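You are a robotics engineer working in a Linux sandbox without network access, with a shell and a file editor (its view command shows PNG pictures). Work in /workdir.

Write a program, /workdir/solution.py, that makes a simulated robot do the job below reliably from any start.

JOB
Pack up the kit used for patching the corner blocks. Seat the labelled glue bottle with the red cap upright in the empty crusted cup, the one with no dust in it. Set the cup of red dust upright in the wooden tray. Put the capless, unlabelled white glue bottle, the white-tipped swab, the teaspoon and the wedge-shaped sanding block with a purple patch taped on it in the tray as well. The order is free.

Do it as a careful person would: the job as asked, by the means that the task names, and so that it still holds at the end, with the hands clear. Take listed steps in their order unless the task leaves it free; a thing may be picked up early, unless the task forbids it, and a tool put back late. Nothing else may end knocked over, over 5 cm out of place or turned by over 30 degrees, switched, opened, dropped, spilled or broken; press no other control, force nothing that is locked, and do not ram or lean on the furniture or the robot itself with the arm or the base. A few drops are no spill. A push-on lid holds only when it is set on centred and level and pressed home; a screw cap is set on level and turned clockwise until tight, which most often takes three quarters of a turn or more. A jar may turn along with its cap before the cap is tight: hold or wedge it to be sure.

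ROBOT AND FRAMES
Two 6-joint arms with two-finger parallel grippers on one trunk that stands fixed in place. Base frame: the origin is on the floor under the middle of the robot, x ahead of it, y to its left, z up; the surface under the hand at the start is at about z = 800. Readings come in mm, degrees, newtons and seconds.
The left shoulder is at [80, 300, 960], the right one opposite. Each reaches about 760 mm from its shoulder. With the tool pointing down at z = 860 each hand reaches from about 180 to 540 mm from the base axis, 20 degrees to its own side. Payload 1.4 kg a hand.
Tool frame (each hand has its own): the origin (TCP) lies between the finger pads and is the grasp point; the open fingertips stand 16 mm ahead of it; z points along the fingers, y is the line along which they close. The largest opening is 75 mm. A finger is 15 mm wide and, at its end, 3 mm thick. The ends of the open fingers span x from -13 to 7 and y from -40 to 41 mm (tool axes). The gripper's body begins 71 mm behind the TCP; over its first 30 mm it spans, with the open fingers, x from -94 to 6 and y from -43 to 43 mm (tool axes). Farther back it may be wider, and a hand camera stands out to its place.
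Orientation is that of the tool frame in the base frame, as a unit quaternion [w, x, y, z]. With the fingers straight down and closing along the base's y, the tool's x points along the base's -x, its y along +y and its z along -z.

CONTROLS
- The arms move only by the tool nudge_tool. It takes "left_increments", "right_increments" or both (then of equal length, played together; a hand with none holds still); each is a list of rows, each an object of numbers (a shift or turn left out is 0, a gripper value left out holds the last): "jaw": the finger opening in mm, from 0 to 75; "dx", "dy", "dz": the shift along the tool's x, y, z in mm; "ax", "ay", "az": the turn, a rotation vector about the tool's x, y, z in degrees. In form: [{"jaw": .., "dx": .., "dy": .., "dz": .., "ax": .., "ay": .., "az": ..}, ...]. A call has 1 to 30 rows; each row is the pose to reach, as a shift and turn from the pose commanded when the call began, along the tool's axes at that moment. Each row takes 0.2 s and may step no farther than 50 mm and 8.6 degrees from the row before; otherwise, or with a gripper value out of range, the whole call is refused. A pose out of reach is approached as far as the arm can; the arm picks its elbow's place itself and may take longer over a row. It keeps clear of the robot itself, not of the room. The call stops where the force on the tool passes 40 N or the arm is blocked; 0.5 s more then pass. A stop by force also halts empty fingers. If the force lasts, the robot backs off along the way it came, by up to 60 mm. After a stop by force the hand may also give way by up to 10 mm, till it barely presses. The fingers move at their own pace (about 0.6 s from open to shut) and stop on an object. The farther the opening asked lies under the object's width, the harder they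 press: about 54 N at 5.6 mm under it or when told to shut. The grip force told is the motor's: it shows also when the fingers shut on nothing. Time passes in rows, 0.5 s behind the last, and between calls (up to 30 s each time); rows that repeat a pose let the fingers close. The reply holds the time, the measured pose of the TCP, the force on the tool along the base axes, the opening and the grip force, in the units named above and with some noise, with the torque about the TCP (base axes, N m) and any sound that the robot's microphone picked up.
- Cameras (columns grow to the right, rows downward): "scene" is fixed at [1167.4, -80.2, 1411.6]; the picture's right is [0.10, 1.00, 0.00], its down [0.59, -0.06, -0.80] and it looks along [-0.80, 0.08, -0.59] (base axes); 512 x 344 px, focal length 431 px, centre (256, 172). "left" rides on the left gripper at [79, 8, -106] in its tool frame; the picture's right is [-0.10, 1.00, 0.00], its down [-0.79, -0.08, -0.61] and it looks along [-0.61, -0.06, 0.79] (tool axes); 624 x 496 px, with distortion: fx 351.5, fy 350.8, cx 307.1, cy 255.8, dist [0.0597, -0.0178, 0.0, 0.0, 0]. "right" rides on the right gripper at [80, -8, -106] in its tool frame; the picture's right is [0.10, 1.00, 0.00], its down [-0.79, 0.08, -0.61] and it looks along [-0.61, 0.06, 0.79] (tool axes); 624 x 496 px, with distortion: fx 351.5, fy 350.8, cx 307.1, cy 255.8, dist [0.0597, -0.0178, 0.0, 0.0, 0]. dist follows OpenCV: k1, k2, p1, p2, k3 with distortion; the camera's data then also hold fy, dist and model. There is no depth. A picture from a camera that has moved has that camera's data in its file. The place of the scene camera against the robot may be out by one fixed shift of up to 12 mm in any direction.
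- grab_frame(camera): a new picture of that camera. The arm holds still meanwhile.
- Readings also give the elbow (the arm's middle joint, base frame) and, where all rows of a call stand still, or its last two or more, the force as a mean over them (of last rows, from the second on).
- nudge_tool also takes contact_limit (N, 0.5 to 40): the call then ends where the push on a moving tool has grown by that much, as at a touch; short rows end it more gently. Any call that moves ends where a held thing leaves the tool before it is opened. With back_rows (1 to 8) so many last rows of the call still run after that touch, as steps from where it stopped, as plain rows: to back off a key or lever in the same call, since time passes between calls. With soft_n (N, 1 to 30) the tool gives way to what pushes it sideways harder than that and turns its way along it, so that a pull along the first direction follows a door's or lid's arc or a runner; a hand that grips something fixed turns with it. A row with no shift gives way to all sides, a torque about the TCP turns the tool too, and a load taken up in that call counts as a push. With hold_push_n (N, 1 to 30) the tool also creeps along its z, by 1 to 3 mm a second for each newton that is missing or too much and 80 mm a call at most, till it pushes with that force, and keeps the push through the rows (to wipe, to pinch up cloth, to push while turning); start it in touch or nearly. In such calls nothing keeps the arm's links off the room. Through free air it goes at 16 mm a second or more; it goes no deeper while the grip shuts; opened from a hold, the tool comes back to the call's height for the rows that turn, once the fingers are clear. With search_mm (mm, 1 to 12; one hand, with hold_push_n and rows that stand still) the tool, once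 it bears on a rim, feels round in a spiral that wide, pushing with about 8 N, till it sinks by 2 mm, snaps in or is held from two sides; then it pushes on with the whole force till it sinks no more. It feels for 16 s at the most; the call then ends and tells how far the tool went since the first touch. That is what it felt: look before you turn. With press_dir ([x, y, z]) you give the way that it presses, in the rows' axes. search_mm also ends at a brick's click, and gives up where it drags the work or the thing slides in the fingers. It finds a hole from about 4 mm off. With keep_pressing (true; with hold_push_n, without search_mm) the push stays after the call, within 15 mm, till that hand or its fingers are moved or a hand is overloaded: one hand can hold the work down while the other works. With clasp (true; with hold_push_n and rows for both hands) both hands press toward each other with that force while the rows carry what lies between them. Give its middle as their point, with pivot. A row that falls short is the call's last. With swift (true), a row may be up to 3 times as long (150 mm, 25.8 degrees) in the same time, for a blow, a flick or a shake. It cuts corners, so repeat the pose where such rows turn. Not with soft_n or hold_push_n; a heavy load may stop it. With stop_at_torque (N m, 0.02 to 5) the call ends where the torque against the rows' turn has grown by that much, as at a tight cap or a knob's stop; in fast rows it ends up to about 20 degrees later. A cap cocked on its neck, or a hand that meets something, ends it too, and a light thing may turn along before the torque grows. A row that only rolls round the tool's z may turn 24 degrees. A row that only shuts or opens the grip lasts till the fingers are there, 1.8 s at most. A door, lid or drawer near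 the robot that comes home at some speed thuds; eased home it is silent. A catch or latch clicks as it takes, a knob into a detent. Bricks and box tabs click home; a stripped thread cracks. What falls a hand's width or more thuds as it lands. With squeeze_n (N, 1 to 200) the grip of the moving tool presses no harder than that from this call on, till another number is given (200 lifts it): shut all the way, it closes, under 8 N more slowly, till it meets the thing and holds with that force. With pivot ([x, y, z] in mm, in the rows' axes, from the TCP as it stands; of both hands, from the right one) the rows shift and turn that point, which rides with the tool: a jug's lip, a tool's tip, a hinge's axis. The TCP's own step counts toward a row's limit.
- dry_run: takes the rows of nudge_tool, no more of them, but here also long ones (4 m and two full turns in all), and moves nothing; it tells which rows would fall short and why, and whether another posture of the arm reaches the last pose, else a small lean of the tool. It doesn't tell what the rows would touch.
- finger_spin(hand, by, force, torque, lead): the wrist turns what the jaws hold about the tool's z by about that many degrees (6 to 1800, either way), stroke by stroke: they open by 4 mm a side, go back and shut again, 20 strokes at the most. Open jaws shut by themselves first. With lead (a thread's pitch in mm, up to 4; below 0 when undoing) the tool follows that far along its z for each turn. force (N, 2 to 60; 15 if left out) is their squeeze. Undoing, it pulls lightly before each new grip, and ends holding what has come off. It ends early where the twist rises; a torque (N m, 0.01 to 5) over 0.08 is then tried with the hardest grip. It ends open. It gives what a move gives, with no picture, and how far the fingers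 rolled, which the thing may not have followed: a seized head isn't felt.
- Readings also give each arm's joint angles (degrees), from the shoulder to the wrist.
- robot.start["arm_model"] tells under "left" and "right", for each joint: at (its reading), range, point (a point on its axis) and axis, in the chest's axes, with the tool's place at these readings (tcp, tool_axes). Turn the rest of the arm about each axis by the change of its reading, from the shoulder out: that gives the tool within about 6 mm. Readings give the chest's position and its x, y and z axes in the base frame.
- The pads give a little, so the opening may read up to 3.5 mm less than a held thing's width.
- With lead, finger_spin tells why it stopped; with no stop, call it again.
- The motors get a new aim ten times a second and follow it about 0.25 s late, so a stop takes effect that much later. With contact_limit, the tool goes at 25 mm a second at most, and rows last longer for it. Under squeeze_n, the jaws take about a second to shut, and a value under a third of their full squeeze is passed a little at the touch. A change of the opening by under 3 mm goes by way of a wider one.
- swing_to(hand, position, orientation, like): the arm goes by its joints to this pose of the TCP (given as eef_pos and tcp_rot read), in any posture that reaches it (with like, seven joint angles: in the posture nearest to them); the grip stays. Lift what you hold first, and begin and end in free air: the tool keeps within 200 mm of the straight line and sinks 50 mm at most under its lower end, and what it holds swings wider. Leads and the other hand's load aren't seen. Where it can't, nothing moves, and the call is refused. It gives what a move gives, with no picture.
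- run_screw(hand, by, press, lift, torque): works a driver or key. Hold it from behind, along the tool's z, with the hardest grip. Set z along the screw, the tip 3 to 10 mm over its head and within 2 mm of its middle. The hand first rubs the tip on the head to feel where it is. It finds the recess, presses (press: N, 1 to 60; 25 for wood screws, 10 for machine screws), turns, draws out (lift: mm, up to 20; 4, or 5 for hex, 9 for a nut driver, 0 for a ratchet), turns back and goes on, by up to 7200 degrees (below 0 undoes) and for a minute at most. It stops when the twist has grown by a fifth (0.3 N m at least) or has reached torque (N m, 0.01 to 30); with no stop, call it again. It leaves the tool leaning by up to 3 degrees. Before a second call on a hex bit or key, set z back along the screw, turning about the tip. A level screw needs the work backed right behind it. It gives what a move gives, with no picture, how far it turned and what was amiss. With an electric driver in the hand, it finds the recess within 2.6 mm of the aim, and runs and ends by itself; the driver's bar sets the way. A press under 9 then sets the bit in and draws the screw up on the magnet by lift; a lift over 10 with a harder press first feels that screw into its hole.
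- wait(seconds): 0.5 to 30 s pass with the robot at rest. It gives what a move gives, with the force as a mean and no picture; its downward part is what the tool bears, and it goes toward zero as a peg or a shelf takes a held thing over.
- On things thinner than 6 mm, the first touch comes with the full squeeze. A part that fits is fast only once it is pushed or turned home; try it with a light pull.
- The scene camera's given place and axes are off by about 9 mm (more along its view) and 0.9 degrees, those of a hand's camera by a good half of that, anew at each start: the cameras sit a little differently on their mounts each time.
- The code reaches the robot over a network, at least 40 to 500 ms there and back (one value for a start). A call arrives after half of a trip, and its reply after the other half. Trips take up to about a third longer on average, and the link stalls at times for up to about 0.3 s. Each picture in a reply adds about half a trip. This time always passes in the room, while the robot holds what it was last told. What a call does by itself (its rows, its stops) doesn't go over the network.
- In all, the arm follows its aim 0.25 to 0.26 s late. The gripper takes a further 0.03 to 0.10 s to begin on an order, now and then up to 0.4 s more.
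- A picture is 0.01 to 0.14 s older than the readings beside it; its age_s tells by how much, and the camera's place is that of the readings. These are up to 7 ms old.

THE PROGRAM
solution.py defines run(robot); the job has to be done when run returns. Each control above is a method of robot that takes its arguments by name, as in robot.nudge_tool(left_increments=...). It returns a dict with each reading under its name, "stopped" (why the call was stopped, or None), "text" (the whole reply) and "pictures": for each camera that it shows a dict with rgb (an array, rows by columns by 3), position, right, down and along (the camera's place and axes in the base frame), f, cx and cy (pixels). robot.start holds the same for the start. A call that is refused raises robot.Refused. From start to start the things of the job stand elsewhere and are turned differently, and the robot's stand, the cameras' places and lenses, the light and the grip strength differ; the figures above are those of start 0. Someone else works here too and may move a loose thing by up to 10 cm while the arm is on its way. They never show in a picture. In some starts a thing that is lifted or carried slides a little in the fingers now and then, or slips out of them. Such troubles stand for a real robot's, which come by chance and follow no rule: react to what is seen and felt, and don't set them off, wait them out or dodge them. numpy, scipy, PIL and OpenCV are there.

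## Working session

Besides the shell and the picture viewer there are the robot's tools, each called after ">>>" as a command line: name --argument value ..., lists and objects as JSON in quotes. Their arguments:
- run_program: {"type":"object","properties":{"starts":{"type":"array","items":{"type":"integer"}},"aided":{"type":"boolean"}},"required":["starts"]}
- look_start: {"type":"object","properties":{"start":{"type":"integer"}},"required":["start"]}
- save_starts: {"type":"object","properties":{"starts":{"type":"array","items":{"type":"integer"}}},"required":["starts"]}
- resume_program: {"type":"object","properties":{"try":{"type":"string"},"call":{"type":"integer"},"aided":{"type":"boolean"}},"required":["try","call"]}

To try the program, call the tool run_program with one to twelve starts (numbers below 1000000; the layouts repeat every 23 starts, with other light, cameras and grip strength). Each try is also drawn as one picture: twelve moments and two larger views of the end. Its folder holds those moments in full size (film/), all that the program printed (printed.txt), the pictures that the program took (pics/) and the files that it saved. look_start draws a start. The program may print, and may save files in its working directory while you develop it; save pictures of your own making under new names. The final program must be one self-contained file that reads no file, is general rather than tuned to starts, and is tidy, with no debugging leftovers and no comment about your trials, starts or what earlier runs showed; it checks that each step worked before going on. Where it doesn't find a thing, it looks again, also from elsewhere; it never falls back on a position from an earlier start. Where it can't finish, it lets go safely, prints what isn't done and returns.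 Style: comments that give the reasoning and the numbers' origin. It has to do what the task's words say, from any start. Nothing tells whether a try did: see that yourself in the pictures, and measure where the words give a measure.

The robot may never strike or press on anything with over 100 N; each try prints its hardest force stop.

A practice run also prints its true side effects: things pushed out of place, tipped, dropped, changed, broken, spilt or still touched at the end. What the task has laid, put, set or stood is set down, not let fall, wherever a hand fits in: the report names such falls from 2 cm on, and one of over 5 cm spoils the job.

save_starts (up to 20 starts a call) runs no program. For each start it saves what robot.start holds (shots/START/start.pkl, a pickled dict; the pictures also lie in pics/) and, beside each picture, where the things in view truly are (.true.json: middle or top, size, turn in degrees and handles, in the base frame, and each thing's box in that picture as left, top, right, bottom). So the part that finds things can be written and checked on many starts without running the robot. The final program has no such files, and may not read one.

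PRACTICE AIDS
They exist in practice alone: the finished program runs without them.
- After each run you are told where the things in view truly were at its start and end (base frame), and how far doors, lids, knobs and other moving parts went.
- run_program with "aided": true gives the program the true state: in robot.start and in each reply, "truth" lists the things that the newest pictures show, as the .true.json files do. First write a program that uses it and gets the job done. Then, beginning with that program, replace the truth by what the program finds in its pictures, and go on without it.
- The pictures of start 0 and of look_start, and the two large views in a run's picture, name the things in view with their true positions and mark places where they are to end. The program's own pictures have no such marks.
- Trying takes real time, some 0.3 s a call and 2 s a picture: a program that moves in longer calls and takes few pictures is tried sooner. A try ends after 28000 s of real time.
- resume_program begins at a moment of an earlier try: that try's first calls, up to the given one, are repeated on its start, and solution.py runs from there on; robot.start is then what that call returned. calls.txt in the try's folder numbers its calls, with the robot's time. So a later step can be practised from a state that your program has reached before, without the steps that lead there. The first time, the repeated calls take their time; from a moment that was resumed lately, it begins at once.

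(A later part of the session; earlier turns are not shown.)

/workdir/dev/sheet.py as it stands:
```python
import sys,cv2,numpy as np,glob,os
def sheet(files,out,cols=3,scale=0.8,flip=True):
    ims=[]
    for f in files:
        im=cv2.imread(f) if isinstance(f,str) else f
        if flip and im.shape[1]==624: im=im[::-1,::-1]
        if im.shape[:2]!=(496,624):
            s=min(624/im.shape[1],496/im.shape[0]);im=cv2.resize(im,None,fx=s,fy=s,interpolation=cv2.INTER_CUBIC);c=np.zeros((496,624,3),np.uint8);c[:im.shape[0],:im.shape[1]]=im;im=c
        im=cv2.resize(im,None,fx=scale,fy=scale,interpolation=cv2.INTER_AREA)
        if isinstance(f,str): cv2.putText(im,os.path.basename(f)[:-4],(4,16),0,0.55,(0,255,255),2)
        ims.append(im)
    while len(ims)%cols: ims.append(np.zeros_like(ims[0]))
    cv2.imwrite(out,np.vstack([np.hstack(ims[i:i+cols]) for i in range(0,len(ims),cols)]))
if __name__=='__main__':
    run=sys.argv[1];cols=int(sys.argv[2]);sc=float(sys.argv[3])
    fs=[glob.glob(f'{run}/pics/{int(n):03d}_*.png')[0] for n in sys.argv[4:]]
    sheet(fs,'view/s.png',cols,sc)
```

```bash
cd /workdir && cat src/d_plan.py
```

```text
# ---------------------------------------------------------------- planning
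# Plans are found by trying many at once and adding up what speaks against each. A cost of
# about 1 is a near miss or an awkward posture; from HOPELESS on something would touch.
HOPELESS = 9
# (least, best, most) for: the TCP's place along the thing and its height, how far the fingers
# lean along the thing (tilt), and the opening on the way in. Width is what the fingers close on;
# aside is the distance from the thing's axis (the cup is pinched by its wall); roll is how far
# it may be turned about its length when let go, since it then settles by itself.
GRIPS = {
    SWAB: dict(width=4, aside=0, roll=30, skew=0, along=(-18, -8, 4), height=(0, 0, 0), tilt=(-15, 10, 45), opening=(20, 36, 36)),
    SPOON: dict(width=5, aside=0, roll=18, skew=0, along=(-10, 4, 12), height=(2, 2, 2), tilt=(-15, 10, 45), opening=(20, 36, 36)),
    BLOCK: dict(width=31, aside=0, roll=6, skew=35, along=(-5, 0, 5), height=(18, 21, 27), tilt=(-15, 20, 55), opening=(46, 60, 72)),
    BARE: dict(width=33, aside=0, roll=2, skew=0, along=(0, 0, 0), height=(36, 42, 46), tilt=(25, 38, 55), opening=(48, 62, 62)),
    CAPPED: dict(width=12, aside=0, roll=2, skew=0, along=(-2, 0, 0), height=(92, 92, 94), tilt=(10, 35, 64), opening=(32, 50, 50)),
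    DUST: dict(width=3, aside=33.5, roll=2, skew=0, along=(-8, -2, 2), height=(52, 54, 60), tilt=(10, 30, 64), opening=(16, 26, 26)),
}
# Where each should go in the tray: (away from the robot, to its left, turn). The flat things
# lie along the near wall, where the right arm reaches best. The cup, which is held highest,
# takes the corner farthest from the left arm, and the block and the bottle fill up from there.
SLOTS = {SWAB: (-52, 0, 90), SPOON: (-29, 12, 90), DUST: (33, -52, 0), BLOCK: (10, 38, 90), BARE: (52, 62, 0)}


def hand_points(opening):
    """Points over the hand, and the radius that each stands for: fingers, body, camera, wrist."""
    z = np.array([16, 8, 0, -8, -20, -32, -45, -58])
    back, thick = (np.interp(-z, -FINGER[:, 0], FINGER[:, k]) for k in (1, 2))
    finger = np.vstack([vec(7, 0, z), vec(7, thick, z), vec(back, 0, z), vec(back, thick, z),
                        vec(back / 2, thick, z)[3:], vec(7, 43, -58)[None]])
    finger = finger + vec(0, np.asarray(opening)[..., None] / 2, 0)
    balls = np.array([(x, y, -78, 20) for x in (-76, -44, -12) for y in (-25, 0, 25)]
                     + [(84, 0, -110, 22), (55, 0, -115, 9), (30, 0, -115, 9)]
                     + [(-44, 0, z, 40) for z in (-135, -185, -235)])
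    points = np.concatenate([finger, finger * (1, -1, 1), np.broadcast_to(balls[:, :3], finger.shape[:-2] + (len(balls), 3))], -2)
    return points, np.r_[np.zeros(2 * finger.shape[-2]), balls[:, 3]]


def crowding(gaps, room):
    return ((room - gaps).clip(0) / room) ** 2 + 2 * (1 - gaps).clip(0)


def clash(things, points, radii=0.0, room=15):
    """Cost of bringing each set of points (... x n x 3) close to things (name -> pose)."""
    cost = np.zeros(points.shape[:-2])
    radii = np.broadcast_to(radii, points.shape[:-1])
    for name, pose in things.items():
        size = norm(SKINS[name][:, :2], axis=1).max() + room + 8
        near = np.hypot(points[..., 0] - pose[0, 3], points[..., 1] - pose[1, 3]) < size + radii
        near &= points[..., 2] - radii < pose[2, 3] + np.max(SOLIDS[name], axis=0)[2, 1] + room
        if near.any():
            gaps = np.full(near.shape, float(room))
            gaps[near] = gap(name, pose, points[near]) - radii[near]
            cost += crowding(gaps.min(-1), room)
    return cost


def strain(world, hand, tools):
    """Cost of poses at the end of the arm's reach (516 mm straight) or of a joint's range."""
    joints, span = world.joints_for(hand, tools)
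    over = np.maximum(JOINT_LOW + 5 - joints, joints - JOINT_HIGH + 5)
    return (2 * (span - 513).clip(0) + 0.2 * ((span - 485).clip(0) / 25) ** 2
            + over.clip(0).sum(-1) + 0.05 * (((over + 20).clip(0) / 20) ** 2).sum(-1))


def trouble(world, hand, tools, opening, name=None, grip=None):
    """Cost of hand poses: reach, and nearness to the bench and to all but the named thing, which
    rides along if there is a grip (the tool's pose in the thing's frame)."""
    others = world.standing(but=name)
    points, radii = hand_points(opening)
    points = apply(tools, points)
    over_bench = (points[..., 2] - radii)[..., radii > 0].min(-1) - BENCH - FLOORS[TRAY]
    cost = strain(world, hand, tools) + clash(others, points, radii) + crowding(over_bench, 12)
    if grip is not None:
        cost = cost + clash(others, apply(tools @ inv(grip), SKINS[name]), room=10)
    return cost


def optimise(cost, ranges, rounds=40, crowd=70):
    """Differential evolution. `ranges` maps names to (least, best, most); cost(values) judges many
    at once, and leaving the best value costs a little more. Gives the least cost and its values."""
    names = list(ranges)
    low, best, high = np.array([[r[0], np.nan if r[1] is None else r[1], r[2]] for r in ranges.values()], float).T

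    def judge(x):
        return cost(dict(zip(names, x.T))) + np.nansum(((x - best) / (high - low + 1e-6)) ** 2, axis=1)

    x = rng.uniform(low, high, (12 * crowd, len(names)))
    costs = judge(x)
    keep = np.argsort(costs)[:crowd]
    x, costs = x[keep], costs[keep]
    for _ in range(rounds):
        leaders = x[np.argsort(costs)[rng.integers(crowd // 5, size=crowd)]]
        tried = x + rng.uniform(0.4, 0.9, (crowd, 1)) * (leaders - x + rng.permutation(x) - rng.permutation(x))
        tried = np.where(rng.random(x.shape) < 0.7, tried, x).clip(low, high)
        new = judge(tried)
        x[new < costs], costs = tried[new < costs], np.minimum(new, costs)
    return costs.min(), dict(zip(names, x[costs.argmin()]))


def persist(cost, ranges):
    """Optimise, and begin anew up to twice if the best plan is a poor one."""
    plans = [optimise(cost, ranges)]
    while len(plans) < 3 and min(least for least, _ in plans) > 1.5:
        plans.append(optimise(cost, ranges))
    return min(plans, key=lambda plan: plan[0])


def to_polar(hand, tool):
    """A pose as (azimuth, radius, height, heading from the azimuth, sideways lean, tilt) about the shoulder."""
    around = azimuth(hand, tool[:3, 3])
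    angles = Rotation.from_matrix((spin(z=-around) @ tool @ spin(y=180))[:3, :3]).as_euler("ZXY", degrees=True)
    return np.r_[around, norm((tool[:3, 3] - shoulder(hand))[:2]), tool[2, 3], angles * (1, 1, -1)]


def from_polar(hand, polar):
    around, radius, height, heading, sideways, tilt = np.moveaxis(polar, -1, 0)
    return (frame(shoulder(hand) * (1, 1, 0), vec(0, 0, around)) @ frame(vec(radius, 0, height), vec(0, 0, heading))
            @ spin(x=sideways) @ spin(y=180 - tilt))


def plan_travel(world, hand, goal, opening):
    """A way to a pose, by two points raised and drawn in as far as needed. Even steps in polar
    terms turn a carried thing only about the vertical. Gives the cost and the corner poses."""
    name = world.held(hand)
    grip = inv(world.pose(name)) @ world.pose(hand) if name else None
    start, end = to_polar(hand, world.pose(hand)), to_polar(hand, goal)

    def corners(v):
        first = start + vec(0, -v["in"], v["up"], 0, 0, 0) + 0.08 * (end - start)
        second = end + vec(0, -v["out"], v["down"], 0, 0, 0) - 0.08 * (end - start)
        return np.stack(np.broadcast_arrays(start, first, second, end), -2)

    weights = np.array([np.interp([0.5, 1, *np.linspace(1.1, 1.9, 9), 2, 2.5], range(4), row) for row in np.eye(4)]).T

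    def cost(v):
        tools = from_polar(hand, weights @ corners(v))
        # Half a finger's breadth lower too, since the arm trails its aim when it goes fast.
        costs = trouble(world, hand, shift(z=-7) @ tools, opening, name, grip) + strain(world, hand, tools)
        if name:  # no nearer to the bench's edge than need be
            costs += ((min(world.pose(hand)[0, 3], goal[0, 3]) - tools[..., 0, 3]).clip(0) / 20) ** 2
        return costs.max(-1) + costs.mean(-1)

    ranges = {"up": (0, 0, 130), "in": (0, 0, 150), "down": (0, 0, 130), "out": (0, 0, 150)}
    least, values = optimise(cost, ranges, rounds=6, crowd=15)
    return least, from_polar(hand, corners(values))


def backed_off(tools, up, back):
    """A hand pose raised, and drawn back toward its own camera."""
    behind = unit(np.cross(tools[..., :3, 1], (0, 0, -1)))
    return frame(behind * np.asarray(back)[..., None] + vec(0, 0, up)) @ tools


def tray_frame(world):
    """The tray's floor, with x away from the robot and y along the tray to the robot's left."""
    pose = world.pose(TRAY) @ shift(z=FLOORS[TRAY])
    return pose @ spin(z=90 if pose[0, 1] > 0 else -90)


def grip_pose(world, hand, name, v):
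    """The tool's pose in a thing's frame. Flat things are gripped with the fingertips on the bench."""
    pose, height = world.pose(name), v["height"]
    if name in ROUND:
        turn = azimuth(hand, pose[:3, 3]) - math.degrees(math.atan2(pose[1, 0], pose[0, 0])) + v["heading"]
    else:
        turn = 180 * (v["flip"] > 0)
    if name in (SWAB, SPOON):
        tilt = np.radians(v["tilt"])
        height = height + 16 * np.cos(tilt) + np.maximum(7 * np.sin(tilt), -5 * np.sin(tilt))
        # The spoon is held at its balance; the swab so that its end shows in the hand's camera.
        along = v["along"] * (np.cos(np.radians(turn)) if name == SPOON else 1) - 10 * np.sin(tilt)
    else:
        along = v["along"]
    return spin(z=turn) @ pointing(vec(along, np.sign(v["flip"]) * GRIPS[name]["aside"], height), 0, v["tilt"])


def rest_ranges(name):
    """What is free in setting a thing down."""
    roll = GRIPS[name]["roll"]
    ranges = {"roll": (-roll, 0, roll), "pitch": (-4, 0, 4), "turn": (-90, None, 90), "over": (-1, None, 1),
              "rise": (50, 62, 90), "retreat": (0, 15, 60)}
    if name == CAPPED:
        return dict(ranges, u=(-14, 0, 14), v=(-14, 0, 14))
    return dict(ranges, u=(-60, SLOTS[name][0], 60), v=(-80, SLOTS[name][1], 80))


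def rest_pose(world, hand, name, grip, v):
    """The thing's pose when it is let go."""
    box = shift(*world.pose(CUP)[:3, 3] + (0, 0, FLOORS[CUP])) if name == CAPPED else tray_frame(world)
    place = box @ shift(v["u"], v["v"])
    if name in ROUND:
        heading = np.degrees(np.arctan2(-grip[..., 0, 1], grip[..., 1, 1]))
        upright = frame(place[..., :3, 3], vec(0, 0, azimuth(hand, place[..., :3, 3]) + v["turn"]))
        pose = upright @ spin(v["roll"], v["pitch"]) @ spin(z=-heading)
    else:
        free = 1 if name == BLOCK else 0.15
        pose = place @ spin(z=SLOTS[name][2] + free * v["turn"] + 180 * (v["over"] > 0)) @ spin(v["roll"], v["pitch"])
    # Leaning, it meets the floor with an edge.
    lowest = apply(pose, np.vstack([part.corners for part in PARTS[name]]))[..., 2].min(-1)
    return shift(z=box[2, 3] - lowest) @ pose


def release_opening(name):
    return GRIPS[name]["width"] + 11


def rest_cost(world, hand, name, grip, v):
    pose = rest_pose(world, hand, name, grip, v)
    tool = pose @ grip
    tools = np.stack([backed_off(tool, share * v["rise"], share * v["retreat"]) for share in (0, 0.3, 1)]
                     + [shift(z=v["rise"]) @ tool])
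    cost = trouble(world, hand, tools, release_opening(name), name).sum(0)
    skin = apply(pose, SKINS[name])
    cost += 2 * clash(world.standing(but=name), skin, room=10)
    if name != CAPPED:
        tray = tray_frame(world)
        cost += (abs(apply(inv(tray), skin)[..., :2]) - (76, 96)).max((-1, -2)).clip(0)
        waiting = {other: tray @ frame((u, w, 0), (0, 0, turn)) for other, (u, w, turn) in SLOTS.items()
                   if other != name and not world.inside(other, TRAY)}
        cost += 0.2 * clash(waiting, skin, room=8) + ((v["u"] - SLOTS[name][0]) ** 2 + (v["v"] - SLOTS[name][1]) ** 2) / 45 ** 2
    return cost


def plan_rest(world, hand, name):
    """Where to set down the held thing. Gives the cost and the plan's values."""
    grip = inv(world.pose(name)) @ world.pose(hand)
    return persist(lambda v: rest_cost(world, hand, name, grip, v), rest_ranges(name))


def plan_pick(world, hand, name):
    """A grip that suits both the thing's present place and its goal. Gives the cost and the values."""
    pose, spec = world.pose(name), GRIPS[name]

    def cost(v):
        grip = grip_pose(world, hand, name, v)
        tool = pose @ spin(z=v["skew"]) @ grip
        tools = np.stack([backed_off(tool, share * v["up"], share * v["back"]) for share in (0, 0.25, 0.55, 1)])
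        points, radii = hand_points(v["opening"])
        own = clash({name: pose}, apply(tools, points), radii, room=7)
        return ((trouble(world, hand, tools, v["opening"], name, grip) + own).sum(0)
                + (v["skew"] / 25) ** 2 + rest_cost(world, hand, name, grip, v))

    ranges = {key: spec[key] for key in ("along", "height", "tilt", "opening")}
    ranges.update(rest_ranges(name), skew=(-spec["skew"], 0, spec["skew"]),
                  heading=(-80, 0, 80), flip=(-1, None, 1), up=(50, 70, 90), back=(0, 25, 70))
    return persist(cost, ranges)
```

```bash
cd /workdir && cat src/e_job.py
```

```text
# ---------------------------------------------------------------- moving
FRICTION = np.array([0.2, 0.7, 0.5, 0.37, 0.35, 0.37])  # degrees by which each joint trails its aim
OPEN = 75


class Setback(Exception):
    """A step did not work out; the job looks again and tries anew."""


class Arm:
    """Moves one hand to true poses. Rows count from the commanded pose, so that is kept here."""

    def __init__(self, robot, world, hand):
        self.robot, self.world, self.hand = robot, world, hand
        self.aim = world.joints[hand].copy()

    def send(self, aims, jaw=None, **options):
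        """Play joint aims, one to a row."""
        for first in range(0, len(aims), 30):
            batch = aims[first:first + 30]
            steps = to_six(inv(forward(self.hand, self.aim)) @ forward(self.hand, batch))
            rows = [dict(zip(("dx", "dy", "dz", "ax", "ay", "az"), step.tolist())) for step in steps]
            if jaw is not None:
                rows = [dict(row, jaw=float(jaw)) for row in rows]
            try:
                reply = self.robot.nudge_tool(**{self.hand + "_increments": rows}, **options)
            except self.robot.Refused as refusal:
                raise Setback(f"a move of the {self.hand} arm was refused: {refusal}") from None
            self.world.read(reply)
            self.aim = batch[-1].copy()
            if reply["stopped"] or abs(self.aim - self.world.joints[self.hand]).max() > 6:
                self.aim = self.world.joints[self.hand].copy()
                raise Setback(f"the {self.hand} arm was stopped: {reply['stopped'] or 'it fell short'}")

    def glide(self, corners, pace=25, jaw=None):
        """Go through poses at up to `pace` mm a row, easing in and out."""
        hand, world = self.hand, self.world
        polar = np.array([to_polar(hand, pose) for pose in [world.pose(hand), *corners]])
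        shares = np.linspace(0, len(corners), 40 * len(corners) + 1)
        fine = np.column_stack([np.interp(shares, range(len(polar)), column) for column in polar.T])
        poses = from_polar(hand, fine)
        distance, angle = apart(poses[:-1], poses[1:])
        rows = np.r_[0, np.cumsum(np.maximum(distance / pace, angle / 5) + 1e-6)]
        time = np.linspace(0, 1, int(1.3 * rows[-1]) + 3)[1:]
        at = rows[-1] * (time - 0.3 * np.sin(2 * np.pi * time) / (2 * np.pi))
        joints = world.joints_for(hand, from_polar(hand, np.column_stack([np.interp(at, rows, c) for c in fine.T])))[0]
        # Each joint is aimed ahead by its friction, in the direction in which it is moving.
        lead, last, aims = self.aim - world.joints[hand], world.joints[hand], []
        for wanted in joints:
            lead, last = np.clip(lead + 4 * (wanted - last), -FRICTION, FRICTION), wanted
            aims.append(wanted + lead)
        self.send(self.reachable(np.array(aims)), jaw)

    @staticmethod
    def reachable(aims):
        low = JOINT_LOW + 1.0
        low[2] = ELBOW_STRAIGHT + 6
        return aims.clip(low, JOINT_HIGH - 1)

    def travel(self, goal, jaw=None):
        """Go to a pose by a way that is clear of everything known."""
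        opening = max(self.world.opening[self.hand], jaw or 0)
        _, corners = plan_travel(self.world, self.hand, goal, opening)
        self.glide(corners[1:], 22 if self.world.held(self.hand) else 30, jaw)

    def grip(self, jaw, squeeze=200):
        self.send(np.array([self.aim] * 2), jaw, squeeze_n=squeeze)
        return self.world.opening[self.hand]


# ---------------------------------------------------------------- the job
# The flat things go in first, while there is room for the fingers beside them.
GOALS = {SWAB: TRAY, SPOON: TRAY, CAPPED: CUP, DUST: TRAY, BLOCK: TRAY, BARE: TRAY}
SQUEEZE = {SWAB: 20, SPOON: 25, CAPPED: 20, BLOCK: 20, BARE: 15, DUST: 30}  # N
LOOKOUTS = [(480, -250), (640, -200), (560, -30), (480, 250), (650, 200), (600, 30), (420, -400), (420, 400)]


class Job:
    def __init__(self, robot):
        self.world = World(robot)
        self.arms = {hand: Arm(robot, self.world, hand) for hand in SIDE}
        self.parked = set()
        self.origin = {}  # where each thing was picked up

    def park(self, hand):
        """Out to the side and high: clear of the things, the other arm and the scene camera's view."""
        if hand not in self.parked:
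            self.arms[hand].travel(from_polar(hand, np.array([65 * SIDE[hand], 270, 1030, 0, 0, 10])), OPEN)
            self.parked.add(hand)

    def take(self, hand):
        """Give one arm the bench to itself."""
        self.park(OTHER[hand])
        self.parked.discard(hand)
        return self.arms[hand]

    def nearer_hand(self, point):
        middle = self.world.pose(TRAY)[1, 3] if TRAY in self.world.anchor else 0
        return "left" if point[1] > middle else "right"

    def view(self, hand, point, *focus, swing=0):
        """Look at a place from well above the tallest thing, with the place between the fingers."""
        tool = pointing((*point[:2], 990), azimuth(hand, np.asarray(point)) + swing, 15)
        polar = to_polar(hand, backed_off(tool, 0, 110))
        polar[1] = np.clip(polar[1], 240, 440)
        self.take(hand).travel(from_polar(hand, polar), OPEN)
        return self.world.look(hand, *focus)

    def overview(self):
        for hand in SIDE:
            self.park(hand)
        return self.world.look("scene")

    def survey(self):
        for hand, arm in self.arms.items():  # the hands start lower than the bottles' tops
            arm.glide([shift(z=90) @ self.world.pose(hand)])
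        self.overview()
        self.hunt(*PARTS)

    def hunt(self, *names, near=None):
        """Look all over the bench until these things are known."""
        def missing():
            return any(name not in self.world.anchor for name in names)

        if near is not None:
            self.overview()
        for point in LOOKOUTS if near is None else sorted(LOOKOUTS, key=lambda p: norm(p - near[:2])):
            if missing():
                self.view(self.nearer_hand(point), point)

    def find(self, name):
        """Get a good look at a thing, wherever it has got to."""
        world = self.world
        for _ in range(2):
            point = None
            for swing in (0, 30, -30) * (name in world.anchor):
                point = world.pose(name)[:3, 3]
                if self.view(self.nearer_hand(point), point, name, swing=swing).get(name) and name in world.proven:
                    return
            world.forget(name)
            self.hunt(name, near=point)
        raise Setback(f"the {name} was not found")

    def choose_grip(self, name):
        """The nearer hand takes a thing, unless the other has a clearly better grip on it."""
        hand = self.nearer_hand(self.world.pose(name)[:3, 3])
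        cost, plan = plan_pick(self.world, hand, name)
        if cost > 4:
            other_cost, other_plan = plan_pick(self.world, OTHER[hand], name)
            if other_cost < cost - 2:
                hand, cost, plan = OTHER[hand], other_cost, other_plan
        if cost > HOPELESS:
            raise Setback(f"there is no safe grip on the {name}")
        return hand, plan

    def pick(self, name):
        """Come down on a thing in stages, checking at each that it is still where the plan has it."""
        hand, plan = self.choose_grip(name)
        world, arm = self.world, self.take(hand)
        planned = world.pose(name)

        def tool(share):
            pose = world.pose(name) @ spin(z=plan["skew"]) @ grip_pose(world, hand, name, plan)
            return backed_off(pose, share * plan["up"], share * plan["back"])

        def check(tolerance):
            seen = world.look(hand, name).get(name)
            distance, angle = apart(planned, world.pose(name))
            if not seen or distance > tolerance or (angle > 12 and name not in ROUND):
                raise Setback(f"the {name} is not where it was seen")

        arm.travel(tool(1), OPEN)
        check(20)
        planned = world.pose(name)
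        arm.grip(plan["opening"])
        arm.glide([tool(0.7), tool(0.35)], 12)
        check(12)
        arm.glide([tool(0.15), tool(0)], 8)
        check(12)
        # Closing centres the thing and squares it to the pads; the rest of the miss stays in the grip.
        miss = from_six(to_six(inv(tool(0)) @ world.pose(hand)) * (1, 0, 1, 0, 1, 0))
        way_up, self.origin[name] = [tool(0.2), tool(0.45)], world.pose(name) @ spin(z=plan["skew"])
        grip = grip_pose(world, hand, name, plan) @ miss
        arm.grip(0, SQUEEZE[name])
        if not self.feels(hand, name):
            raise Setback(f"the fingers missed the {name}")
        world.hold(name, hand, grip)
        arm.glide(way_up, 10)
        self.check_hold(hand, name)

    def feels(self, hand, name):
        """Whether the fingers are stopped by something of about the thing's width."""
        return max(GRIPS[name]["width"] - 8, 0.8) < self.world.opening[hand] < GRIPS[name]["width"] + 9

    def check_hold(self, hand, name, *focus):
        if not self.feels(hand, name):
            raise Setback(f"the {name} slipped out of the fingers")
        return self.world.look(hand, name, *focus)

    def put(self, hand, name):
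        """Carry the held thing over its goal, look at both, and set it down."""
        world, arm, box = self.world, self.arms[hand], GOALS[name]

        def grip():
            return inv(world.pose(name)) @ world.pose(hand)

        def above(height):
            return shift(z=height) @ rest_pose(world, hand, name, grip(), plan) @ grip()

        def as_planned():
            seen = self.check_hold(hand, name, box)
            return (seen.get(box, 1) and norm((above(0) - world.pose(hand))[:2, 3]) < 15
                    and rest_cost(world, hand, name, grip(), plan) < cost + 3)

        for _ in range(3):
            cost, plan = plan_rest(world, hand, name)
            if cost > HOPELESS:
                raise Setback(f"there is no safe place for the {name}")
            arm.travel(above(plan["rise"]))
            if as_planned():
                break
            arm.travel(backed_off(world.pose(hand), 50, 60))  # more of the goal shows from farther off
            self.check_hold(hand, name, box)
            world.look("scene", box)
        else:
            raise Setback(f"the {box} is not where it was seen")
        arm.glide([above(plan["rise"] - 10), above(12)], 10)
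        if not as_planned():
            raise Setback(f"the {name} or the {box} has shifted")
        self.set_down(hand, name, above(0), plan["rise"], plan["retreat"])
        if not world.look(hand, name).get(name):
            self.find(name)

    def set_down(self, hand, name, tool, rise, retreat):
        """Aiming 3 mm too low makes sure of the touch; the soft arm then presses with 2 N or so."""
        world, arm = self.world, self.arms[hand]
        arm.glide([shift(z=6) @ tool, shift(z=-3) @ tool], 4)
        rests = world.pose(name)
        arm.grip(release_opening(name))
        world.stand(name, rests, 5)
        here = world.pose(hand)
        arm.glide([backed_off(here, share * rise, share * retreat) for share in (0.3, 1)], 10)
        arm.grip(OPEN)

    def recover(self):
        """After a setback: note what was lost, and lift the working hand clear."""
        world = self.world
        for hand in set(SIDE) - self.parked:
            arm, name = self.arms[hand], world.held(hand)
            if name and not self.feels(hand, name):
                world.stand(name, world.pose(name), 15)
                name = None
            if not name and world.opening[hand] < 70:
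                arm.grip(min(world.opening[hand] + 11, OPEN) if world.opening[hand] < 15 else world.opening[hand])
            here = world.pose(hand)
            if here[2, 3] < 950:
                rise = min(70, 970 - here[2, 3])
                arm.glide([backed_off(here, share * rise, share * 20) for share in (0.3, 1)], 10)

    def put_back(self, name):
        """Leave a thing that can't be delivered where it came from."""
        hand = self.world.holder[name]
        tool = self.origin[name] @ inv(self.world.pose(name)) @ self.world.pose(hand)
        self.arms[hand].travel(shift(z=60) @ tool)
        self.arms[hand].glide([shift(z=12) @ tool], 10)
        self.set_down(hand, name, tool, 70, 20)

    def done(self, name):
        return name not in self.world.holder and self.world.inside(name, GOALS[name])

    def fetch(self, name):
        world = self.world
        if name not in world.holder:
            if GOALS[name] not in world.anchor:
                self.find(GOALS[name])
            self.find(name)
            if self.done(name):
                return
            self.pick(name)
        self.put(world.holder[name], name)

    def attempt(self, step, *arguments):
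        try:
            step(*arguments)
        except Setback as setback:
            print(f"Setback: {setback}.")
            with contextlib.suppress(Setback):
                self.recover()


def run(robot):
    job = Job(robot)
    job.attempt(job.survey)
    for name in GOALS:
        for _ in range(4):
            if not job.done(name):
                job.attempt(job.fetch, name)
        if name in job.world.holder:
            job.attempt(job.put_back, name)
    job.attempt(job.overview)
    for name in GOALS:
        if not job.done(name):
            print(f"Not done: the {name} is not in the {GOALS[name]}.")
```

```bash
cd /workdir && cat dev/dbg.py && cat dev/n.sh && cat dev/show.py && ls runs | tail -30 && ls dev
```

```text
# ---- development wrapper (not part of the final program)
import pickle, time, traceback
np.set_printoptions(suppress=True, linewidth=200, precision=1)
_LOG, _TXT, _S = [], [], {'n': 0, 'truth': {}, 'view': None, 'clock': 0}
_AB = {TRAY: 'T', CUP: 'C', DUST: 'D', CAPPED: 'L', BARE: 'B', BLOCK: 'K', SWAB: 'W', SPOON: 'S'}
_NM = {'wooden tray': TRAY, 'bottle cup': CUP, 'red dust cup': DUST, 'labelled thin-glue bottle': CAPPED, 'bare thin-glue bottle': BARE, 'taped sanding block': BLOCK, 'glue swab': SWAB, 'teaspoon': SPOON}
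def _note(*a): _TXT.append('%3d ' % _S['n'] + ' '.join(str(x) for x in a))
class _Proxy:
    def __init__(s, robot):
        s.r = robot; s.Refused = robot.Refused; s.start = s.clean('start', {}, robot.start)
    def clean(s, name, k, r):
        r = dict(r); l = dict(r); l['pictures'] = {c: {a: b for a, b in p.items() if a != 'rgb'} for c, p in r.get('pictures', {}).items()}
        _LOG.append((name, k, l)); tr = r.pop('truth', None)
        if name in ('grab_frame', 'start'): _S['truth'] = {_NM[t['name']]: t for t in tr or [] if t['name'] in _NM and 'centre' in t and 'size' in t}
        if name == 'grab_frame': _S['rgb'] = r['pictures'][k['camera']]['rgb']
        extra = [x for x in r.get('text', '').split('\n') if not x.startswith(('clock', 'left', 'right', 'chest')) and name == 'nudge_tool']
        if extra or r.get('stopped'): _note('   !!', r.get('stopped'), ' / '.join(extra)[:300])
        _S['last'] = r if 'clock' in r else _S.get('last'); return r
    def __getattr__(s, name):
        def f(**k):
            _S['n'] += 1; return s.clean(name, k, getattr(s.r, name)(**k))
        return f
def _wrap(owner, name, after):
    f = getattr(owner, name) if owner else globals()[name]
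    def g(*a, **k):
        r = f(*a, **k); after(r, *a, **k); return r
    setattr(owner, name, g) if owner else globals().__setitem__(name, g)
def _aim(r, w, view, cam):
    if _S['view'] is not view: _S['view'] = view; _S['pre'] = view.pose.copy()
def _look(sc, w, cam, *a, **k):
    v = _S['view']; d = to_six(inv(_S['pre']) @ w.camera(cam)); out = []
    for n, s in sc.items():
        t = _S['truth'].get(n); e = ''
        if t and n in w.anchor:
            c = apply(w.pose(n), [[0, 0, {TRAY: 25, CUP: 31, DUST: 32, CAPPED: 52, BARE: 52, BLOCK: 18, SWAB: 4, SPOON: 7}[n]]])[0]; e = '/%.0f' % norm(c - t['centre'])
            if n in w.holder: e += '(dz%.0f tilt %.0f vs %s)' % (c[2] - t['centre'][2], lean(w.pose(n)), t['tilt'])
        out.append('%s%s%.2f%s' % (_AB[n], '*' * (n in w.holder), s, e))
    _note('look', cam[0], 'corr %.1f %.1f' % (norm(d[:3]), norm(d[3:])), ' '.join(out))
    im = _S['rgb'][:, :, ::-1].copy(); w.aim(v, cam)
    for n in w.anchor:
        o = Outline(v, n, w.pose(n), spacing=5)
        for u in v.pixels(o.points, w.pose(n)): cv2.circle(im, (int(u[0] * 16), int(u[1] * 16)), 14, (0, 255, 0) if sc.get(n, 0) > 0 else (0, 0, 255), -1, cv2.LINE_AA, 4)
    cv2.imwrite('o%03d.jpg' % _S['n'], im, [cv2.IMWRITE_JPEG_QUALITY, 85])
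def _moved(tag):
    def f(r, arm, goal, *a, **k):
        g = goal[-1] if tag == 'glide' else goal; p = arm.world.pose(arm.hand); L = _S['last']
        _note(' ', tag, arm.hand[0], g[:3, 3].round(), 'err', p[:3, 3] - g[:3, 3], 'lag', (arm.aim - arm.world.joints[arm.hand]), 'Fz', L[arm.hand + '_force'][2], 'op', L[arm.hand + '_opening'])
    return f
def _fmt(v): return ' '.join('%s=%.0f' % (k, x) for k, x in v.items())
_wrap(World, 'aim', _aim); _wrap(World, 'look', _look); _wrap(Arm, 'glide', _moved('glide'))
_wrap(Arm, 'grip', lambda r, arm, jaw, *a, **k: _note('  grip', round(jaw), '->', r, _S['last'][arm.hand + '_grip_force']))
_wrap(None, 'plan_pick', lambda r, w, h, n, *a, **k: _note('PICK', h[0], n, '%.1f' % r[0], _fmt(r[1])))
_wrap(None, 'plan_rest', lambda r, w, h, n, *a, **k: _note('REST', h[0], n, '%.1f' % r[0], _fmt(r[-1])))
_wrap(None, 'plan_travel', lambda r, *a, **k: r[0] > 3 and _note('  travel cost %.1f' % r[0]))
_wrap(World, 'stand', lambda r, w, n, *a, **k: _note('  stand', n, w.pose(n)[:3, 3].round()))
import copy
_SNAP, _snap0 = [], World.snap
def _snap(w, cam):
    _SNAP.append((_S['n'] + 1, cam, copy.deepcopy({k: v for k, v in w.__dict__.items() if k != 'robot'}))); return _snap0(w, cam)
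World.snap = _snap
_wrap(World, 'relocate', lambda r, w, n, *a, **k: _note('  RELOCATE', n))
_run, _print = run, print
def print(*a): _note('PRINT', *a); _print(_S['n'], *a)
def run(robot):
    t = time.process_time()
    try: _run(_Proxy(robot))
    except Exception: _note(traceback.format_exc()); _print(traceback.format_exc()[-600:])
    _note('cpu', round(time.process_time() - t), 'clock', _S['last']['clock'])
    open('notes.txt', 'w').write('\n'.join(_TXT) + '\n'); pickle.dump(_LOG, open('log.pkl', 'wb')); pickle.dump(_SNAP, open('snap.pkl', 'wb'))
#!/bin/bash
# n.sh RUN from to : notes between call numbers, without the lag columns
awk -v a=$2 -v b=$3 '$1>=a && $1<=b' /workdir/runs/$1*/notes.txt | sed -E 's/ lag \[[^]]*\]//; s/\.( |\])/\1/g; s/ +/ /g' | cut -c1-190
import sys,glob,os,cv2,pickle
sys.path.insert(0,'/workdir/dev')
from sheet import sheet
from u import run_dir,pic_files
# show.py RUN cols scale n n n ...   (n: overlay of that call; rN: raw picture)
run=run_dir(sys.argv[1]);PF=pic_files(run,pickle.load(open(run+'/log.pkl','rb')))
sheet([PF[int(n[1:])] if n[0]=='r' else f'{run}/o{int(n):03d}.jpg' for n in sys.argv[4:]],'/workdir/view/s.png',int(sys.argv[2]),float(sys.argv[3]))
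002_start1
004_start0
005_start10
006_start11
006_start14
006_start21
006_start3
007_start21
008_start12
008_start17
008_start5
008_start9
009_start0
009_start18
009_start2
009_start22
009_start5
009_start9
010_start0
010_start2
010_start24
010_start26
010_start27
010_start29
010_start30
010_start31
__pycache__
camfit.py
col.pkl
colstat.py
crops.py
dbg.py
decoy.pkl
fingerfit.py
fitshots.py
held.py
io_.py
kin.py
mont.py
mv.py
n.sh
ov.py
replay_old.py
search.pkl
shapefit.py
sheet.py
show.py
snaps.py
sol.py
spoonfit.py
t_decoy.py
t_joint.py
t_look.py
t_plan.py
t_rival.py
t_scene.py
t_search.py
t_world.py
tips.py
u.py
v.py
```

```bash
cd /workdir && ls runs/010_start24 runs/010_start24/film && cat runs/010_start24/notes.txt | cut -c1-220 | sed -n 1,110p
```

```text
runs/010_start24:
calls.txt
film
film.png
log.pkl
notes.txt
o005.jpg
o007.jpg
o009.jpg
o012.jpg
o014.jpg
o017.jpg
o020.jpg
o022.jpg
o027.jpg
o029.jpg
o031.jpg
o034.jpg
o036.jpg
o039.jpg
o042.jpg
o044.jpg
o049.jpg
o051.jpg
o053.jpg
o055.jpg
o057.jpg
o059.jpg
o061.jpg
o063.jpg
o065.jpg
o068.jpg
o070.jpg
o072.jpg
o074.jpg
o077.jpg
o079.jpg
o081.jpg
o084.jpg
o086.jpg
o088.jpg
o091.jpg
o094.jpg
o097.jpg
o099.jpg
o101.jpg
o104.jpg
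o106.jpg
o108.jpg
o111.jpg
o114.jpg
o117.jpg
o119.jpg
o121.jpg
o124.jpg
o126.jpg
o128.jpg
o131.jpg
o134.jpg
o137.jpg
o139.jpg
o141.jpg
o144.jpg
o146.jpg
o148.jpg
o151.jpg
o154.jpg
o157.jpg
o159.jpg
o161.jpg
o164.jpg
o166.jpg
o168.jpg
o171.jpg
o174.jpg
o177.jpg
o179.jpg
o181.jpg
o184.jpg
o186.jpg
o188.jpg
o191.jpg
o194.jpg
o197.jpg
o199.jpg
o201.jpg
o204.jpg
o206.jpg
o208.jpg
o211.jpg
o214.jpg
o216.jpg
o218.jpg
o221.jpg
o223.jpg
o226.jpg
o228.jpg
o230.jpg
o235.jpg
o237.jpg
o239.jpg
o242.jpg
o244.jpg
o247.jpg
o249.jpg
o252.jpg
o254.jpg
o256.jpg
o266.jpg
o268.jpg
o271.jpg
o273.jpg
o276.jpg
o278.jpg
o280.jpg
o285.jpg
o288.jpg
pics
printed.txt
snap.pkl
solution.py

runs/010_start24/film:
00_0s.png
01_33s.png
02_84s.png
03_120s.png
04_162s.png
05_202s.png
06_291s.png
07_368s.png
08_461s.png
09_576s.png
10_800s.png
11_852s.png
  1   glide l [399. 300. 976.] err [-0.   0.3 -0.2] lag [-0.1 -0.3 -0.5  0.4  0.   0.1] Fz -2.8 op 75.0
  2   glide r [ 397. -298.  975.] err [-0.2 -0.4 -0.5] lag [ 0.  -0.4 -0.5  0.4  0.   0. ] Fz -1.1 op 75.0
  3   glide l [ 174.  545. 1030.] err [ 1.1  0.5 -1.6] lag [ 0.4  0.5 -0.7 -0.  -0.4  0. ] Fz -4.3 op 75.0
  4   glide r [ 174. -545. 1030.] err [-0.6  0.   0. ] lag [-0.3 -0.5  0.3 -0.3  0.2 -0.1] Fz 2.9 op 75.0
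  5   stand tray [483. -20. 800.]
  5   stand empty cup [ 652. -128.  800.]
  5   stand dust cup [667.  -2. 800.]
  5   stand labelled bottle [ 553. -213.  800.]
  5   stand capless bottle [398. 175. 800.]
  5   stand sanding block [640. 140. 800.]
  5   stand swab [ 438. -184.  800.]
  5   stand teaspoon [ 578. -338.  800.]
  5 look s corr 5.4 0.7 T0.61 C0.57 D0.68/12 L0.73/20 B0.58/11 K0.69/10 W0.45/25 S0.52/28
  6   glide r [ 333. -216.  990.] err [-0.7  0.2  1.9] lag [ 0.2 -0.2  0.5 -0.4  0.   0. ] Fz -1.0 op 75.0
  7 look r corr 10.1 2.6 T0.74/5 C0.69/7 D0.67/7 L0.63/8 B0.66/2 W0.86/6 S0.68/12
  7 PICK r swab 0.1 along=-5 height=0 tilt=14 opening=36 roll=-6 pitch=1 turn=37 over=0 rise=60 retreat=14 u=-47 v=-0 skew=0 heading=7 flip=0 up=69 back=24
  8   glide r [ 387. -177.  886.] err [-0.5 -0.2 -0.9] lag [ 0.1  0.7 -0.7 -0.2 -0.2  0.5] Fz -1.4 op 75.0
  9 look r corr 3.0 0.1 L0.60/7 W0.89/4 S0.62/10
 10   grip 36 -> 36.0 0.0
 11   glide r [ 402. -184.  841.] err [-1.   0.7 -2.1] lag [-0.4  0.3  0.5 -0.4  0.5 -0.6] Fz 1.3 op 36.0
 12 look r corr 2.4 0.2 W0.88/5
 13   glide r [ 408. -187.  817.] err [-2.2  0.1 -1.6] lag [-0.3  0.7  0.  -0.1  0.3 -0.3] Fz 2.0 op 36.0
 14 look r corr 0.3 0.2 W0.86/5
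 15   grip 0 -> 3.2 22.0
 16   glide r [ 398. -182.  848.] err [ 0.1 -0.4  0.4] lag [ 0.3 -0.7 -0.3  0.2 -0.5  0.6] Fz -2.1 op 3.2
 17 look r corr 0.3 0.2 T0.71/4 W*0.89/6(dz2 tilt 1 vs 21)
 17 REST r swab 0.1 roll=-7 pitch=0 turn=36 over=0 rise=61 retreat=16 u=-48 v=-0
 19   glide r [423. -36. 886.] err [-0.3  0.   0.4] lag [ 0.2  0.8 -0.6  0.5  0.4 -0.4] Fz -0.8 op 3.2
 20 look r corr 2.4 0.4 T0.68/4 K0.63/6 W*0.73/3(dz3 tilt 7 vs 27)
 21   glide r [422. -37. 836.] err [-0.8  0.5 -0.8] lag [ 0.1  0.4  0.9 -0.8  0.2 -0. ] Fz 2.1 op 3.6
 22 look r corr 0.7 0.1 T0.61/4 W*0.71/4(dz3 tilt 8 vs 27)
 23   glide r [422. -37. 821.] err [ 0.4 -1.8  4.9] lag [-0.1  1.3  0.6 -0.9  0.   0.1] Fz 2.9 op 3.6
 24   grip 15 -> 15.4 0.0
 24   stand swab [420. -29. 808.]
 25   glide r [422. -54. 888.] err [-0.6  0.2 -2.5] lag [-0.3 -1.  -0.5  0.3 -0.2 -0.1] Fz -1.6 op 15.6
 26   grip 75 -> 74.6 0.0
 27 look r corr 0.9 0.2 T0.64/3 W0.77/1
 28   glide r [ 445. -339.  990.] err [-0.1 -0.8 -0.6] lag [-0.2  0.3 -0.1 -0.2 -0.2  0.4] Fz -2.5 op 74.6
 29 look r corr 2.5 0.4 C0.65/6 D0.69/6 L0.67/5 S0.62/5
 29 PICK r teaspoon 0.4 along=4 height=2 tilt=6 opening=35 roll=-4 pitch=-0 turn=45 over=-1 rise=61 retreat=13 u=-22 v=12 skew=0 heading=4 flip=-0 up=60 back=25
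 30   glide r [ 555. -331.  879.] err [-1.6  0.1  0.1] lag [ 0.1  0.9 -0.9  0.6  0.4  0.5] Fz -2.6 op 74.6
 31 look r corr 1.8 0.6 S0.66/5
 32   grip 35 -> 35.6 0.0
 33   glide r [ 555. -348.  840.] err [-0.3  0.3 -0.9] lag [-0.3  0.9 -0.   0.  -0.  -0.4] Fz 0.4 op 35.6
 34 look r corr 1.3 0.3 S0.66/4
 35   glide r [ 554. -357.  819.] err [-0.4  1.1 -1.3] lag [-0.3  0.6  0.4 -0.4  0.  -0.4] Fz 1.2 op 35.6
 36 look r corr 1.0 0.2 S0.65/4
 37   grip 0 -> 5.0 22.8
 38   glide r [ 554. -346.  846.] err [-1.1 -0.4 -1.7] lag [ 0.2 -0.9 -0.5  0.2 -0.3  0.3] Fz -1.6 op 5.0
 39 look r corr 0.0 0.0 S*0.76/7(dz-1 tilt 0 vs 15)
 39 REST r teaspoon 0.0 roll=-3 pitch=-0 turn=34 over=-1 rise=61 retreat=15 u=-24 v=12
 41   glide r [443. -17. 888.] err [-1.9 -0.5 -2.4] lag [ 0.3  0.9 -0.4 -0.   0.2 -0.2] Fz -0.5 op 5.2
 42 look r corr 1.7 0.3 T0.67/2 K0.71/6 W0.77/2 S*0.81/1(dz-0 tilt 3 vs 11)
 43   glide r [442. -18. 838.] err [-0.9 -1.2 -2. ] lag [ 0.2  0.7 -0.  -0.2 -0.2 -0.1] Fz 1.5 op 5.2
 44   RELOCATE teaspoon
 44 look r corr 1.4 0.2 T0.56/2 W0.81/2 S*0.86/6(dz-5 tilt 9 vs 10)
 45   glide r [443. -17. 828.] err [-0.3 -0.6  0.7] lag [ 0.2  1.1 -0.1 -0.1 -0.1  0.3] Fz 2.5 op 5.2
 46   grip 16 -> 16.2 0.2
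 46   stand teaspoon [444. -18. 808.]
 47   glide r [444. -33. 890.] err [-0.3 -0.7 -1.6] lag [-0.2 -0.6 -1.1  0.7  0.1 -0. ] Fz -3.0 op 16.2
 48   grip 75 -> 75.0 0.1
 49 look r corr 1.4 0.2 T0.71/3 W0.81/2 S0.72/2
 50   glide r [ 420. -245.  990.] err [-0.2 -1.6  0.4] lag [-0.1 -0.7  0.6 -0.5 -0.3  0.5] Fz 3.2 op 75.0
 51 look r corr 0.9 0.3 T0.75/3 C0.61/5 L0.00/56 K0.70/6 W0.62/2 S0.63/2
 52   glide r [ 443. -297.  990.] err [-0.8  0.6 -1.8] lag [-0.3  0.8 -1.1  0.7  0.4 -0.4] Fz -2.1 op 75.0
 53 look r corr 0.7 0.3 T0.79/3 C0.63/5 D0.54/6 L0.00/56 W0.76/2 S0.69/2
 54   glide r [ 426. -188.  990.] err [-0.5 -0.6 -1.4] lag [ 0.2  0.4 -0.3  0.1 -0.2  0.5] Fz -3.3 op 75.0
 55 look r corr 1.4 0.4 T0.78/3 C0.61/5 D0.56/6 L0.00/56
 56   glide r [ 174. -545. 1030.] err [-0.6  0.9  0.5] lag [-0.4 -0.4  0.4 -0.3  0.4 -0.1] Fz 3.1 op 75.0
 57 look s corr 1.8 0.0 T0.71 C0.71 D0.75/6 B0.74/3 K0.73/6 W0.59/2 S0.70/2
 58   glide r [ 371. -263.  990.] err [-0.8  0.4 -2.4] lag [ 0.1  0.5  0.2 -0.2  0.1 -0. ] Fz 1.1 op 75.0
 59 look r corr 1.3 0.3 T0.73/3 C0.62/5 K0.70/6 W0.61/2 S0.61/2
 60   glide r [ 494. -225.  990.] err [-0.3 -0.2 -0.6] lag [ 0.1  0.8 -0.7  0.5 -0.1 -0.1] Fz -3.8 op 75.0
 61 look r corr 1.2 0.2 T0.76/3 C0.68/5 D0.64/6 K0.67/6 S0.73/2
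 62   glide r [447. -91. 990.] err [-2.5  1.5 -0.5] lag [ 0.1  0.7 -0.5  0.1 -0.   0.3] Fz -2.2 op 75.0
 63 look r corr 0.7 0.3 T0.76/3 C0.65/6 D0.60/6 K0.67/6 W0.76/2 S0.62/2
 64   glide r [ 314. -371.  990.] err [-0.1 -0.4  0.1] lag [-0.3 -0.6  0.5 -0.2  0.1  0.2] Fz 1.4 op 75.0
 65 look r corr 0.9 0.5 C0.61/6
 66   glide r [ 174. -545. 1030.] err [-0.8 -0.8 -1.9] lag [-0.1  0.2 -0.4  0.2 -0.2  0.2] Fz -2.9 op 75.0
 67   glide l [454. 103. 990.] err [ 0.9  0.2 -0.7] lag [-0.2  0.4 -0.2  0.3  0.1  0.2] Fz -5.8 op 75.0
 68 look l corr 9.2 2.1 T0.75/3 C0.66/5 D0.59/6 K0.65/5 W0.72/2 S0.65/2
 69   glide l [494. 226. 990.] err [ 0.1  0.1 -0.3] lag [ 0.3  0.8 -0.7  0.5  0.  -0.1] Fz 0.6 op 75.0
 70 look l corr 2.5 1.1 C0.69 D0.65/7 K0.66/7
 71   glide l [371. 263. 990.] err [-0.1  0.2 -0.4] lag [ 0.2 -0.8  0.5 -0.5  0.3 -0.2] Fz 0.5 op 75.0
 72 look l corr 2.5 0.7 T0.77/5 C0.63 B0.67/6 K0.59/8 S0.48/5
 73   glide l [314. 371. 990.] err [-0.2  0.9 -2.2] lag [ 0.1  0.4  0.1 -0.1 -0.1 -0.2] Fz 0.9 op 75.0
 74 look l corr 0.6 0.3 K0.62/8
 75   glide l [ 174.  545. 1030.] err [-0.4  0.  -1.3] lag [ 0.3  0.5 -0.6  0.4  0.2 -0.1] Fz -2.9 op 75.0
 76   glide r [ 371. -263.  990.] err [ 0.2  1.3 -1.2] lag [ 0.1  0.4 -0.4 -0.4 -0.1  0. ] Fz -3.2 op 75.0
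 77 look r corr 1.0 0.2 T0.71/6 C0.65/8 K0.69/8 W0.62/5 S0.64/5
 78   glide r [ 494. -225.  990.] err [-0.9 -0.3 -0.6] lag [ 0.2  1.  -1.1  0.6 -0.1  0.2] Fz -4.1 op 75.0
 79 look r corr 0.9 0.2 T0.77/6 C0.65/8 D0.61/8 K0.65/8 S0.73/5
 80   glide r [447. -91. 990.] err [-1.3  0.5 -0.8] lag [ 0.3  0.7 -0.7  0.4 -0.1 -0. ] Fz -2.7 op 75.0
 81 look r corr 0.6 0.3 T0.77/6 C0.62/8 D0.60/9 K0.69/8 W0.77/5 S0.62/5
 82   glide r [ 174. -545. 1030.] err [-0.4 -0.2  0.3] lag [-0.2 -0.4  0.3 -0.1  0.1  0. ] Fz 2.8 op 75.0
 83   glide l [371. 263. 990.] err [-0.4 -0.7 -2.8] lag [-0.1  0.3  0.3 -0.3 -0.1  0.4] Fz 3.5 op 75.0
 84 look l corr 1.6 0.5 T0.77/6 C0.63 B0.67/7 K0.59/9 S0.50/5
 85   glide l [494. 226. 990.] err [-0.1 -0.2 -0.1] lag [-0.1  0.6 -0.4  0.3 -0.   0.2] Fz -4.1 op 75.0
 86 look l corr 1.9 0.5 C0.67 D0.63/9 K0.68/8
 87   glide l [454. 103. 990.] err [-0.1 -0.1  2.4] lag [-0.1  1.4 -0.5  0.2  0.1  0.1] Fz 3.8 op 75.0
 88 look l corr 3.0 0.5 T0.75/6 C0.64/9 D0.60/10 K0.68/9 W0.71/6 S0.64/6
 89   glide l [ 174.  545. 1030.] err [ 2.  -0.7  0.9] lag [ 0.3 -0.5 -0.5  0.3 -0.1 -0. ] Fz -3.0 op 75.0
 90   glide r [ 314. -371.  990.] err [-0.   0.3 -1.9] lag [ 0.4  0.3  0.1 -0.5 -0.1  0.1] Fz 1.6 op 75.0
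 91 look r corr 0.1 0.3 C0.64/9
 92   glide r [ 174. -545. 1030.] err [ 0.2 -0.4 -1.4] lag [-0.4  0.3 -0.4  0.3  0.   0.1] Fz -4.6 op 75.0
 93   glide l [314. 371. 990.] err [-1.  1. -0.] lag [-0.5  0.1  0.3 -0.3  0.3 -0. ] Fz 3.0 op 75.0
 94 look l corr 0.4 0.2 K0.57/10
 94 PRINT Setback: the labelled bottle was not found.
 95   glide l [ 174.  545. 1030.] err [-0.9  0.6 -1.7] lag [ 0.3  0.5 -0.7  0.5 -0.1  0. ] Fz -4.7 op 75.0
 96   glide r [ 371. -263.  990.] err [-0.8  0.9 -2.6] lag [ 0.2  0.4  0.4 -0.4 -0.   0.2] Fz -0.8 op 75.0
```

```bash
cd /workdir && python3 dev/show.py 010_start24 3 0.8 r5 r29 r51 r53 r55 r57
```

```text
(no output)
```

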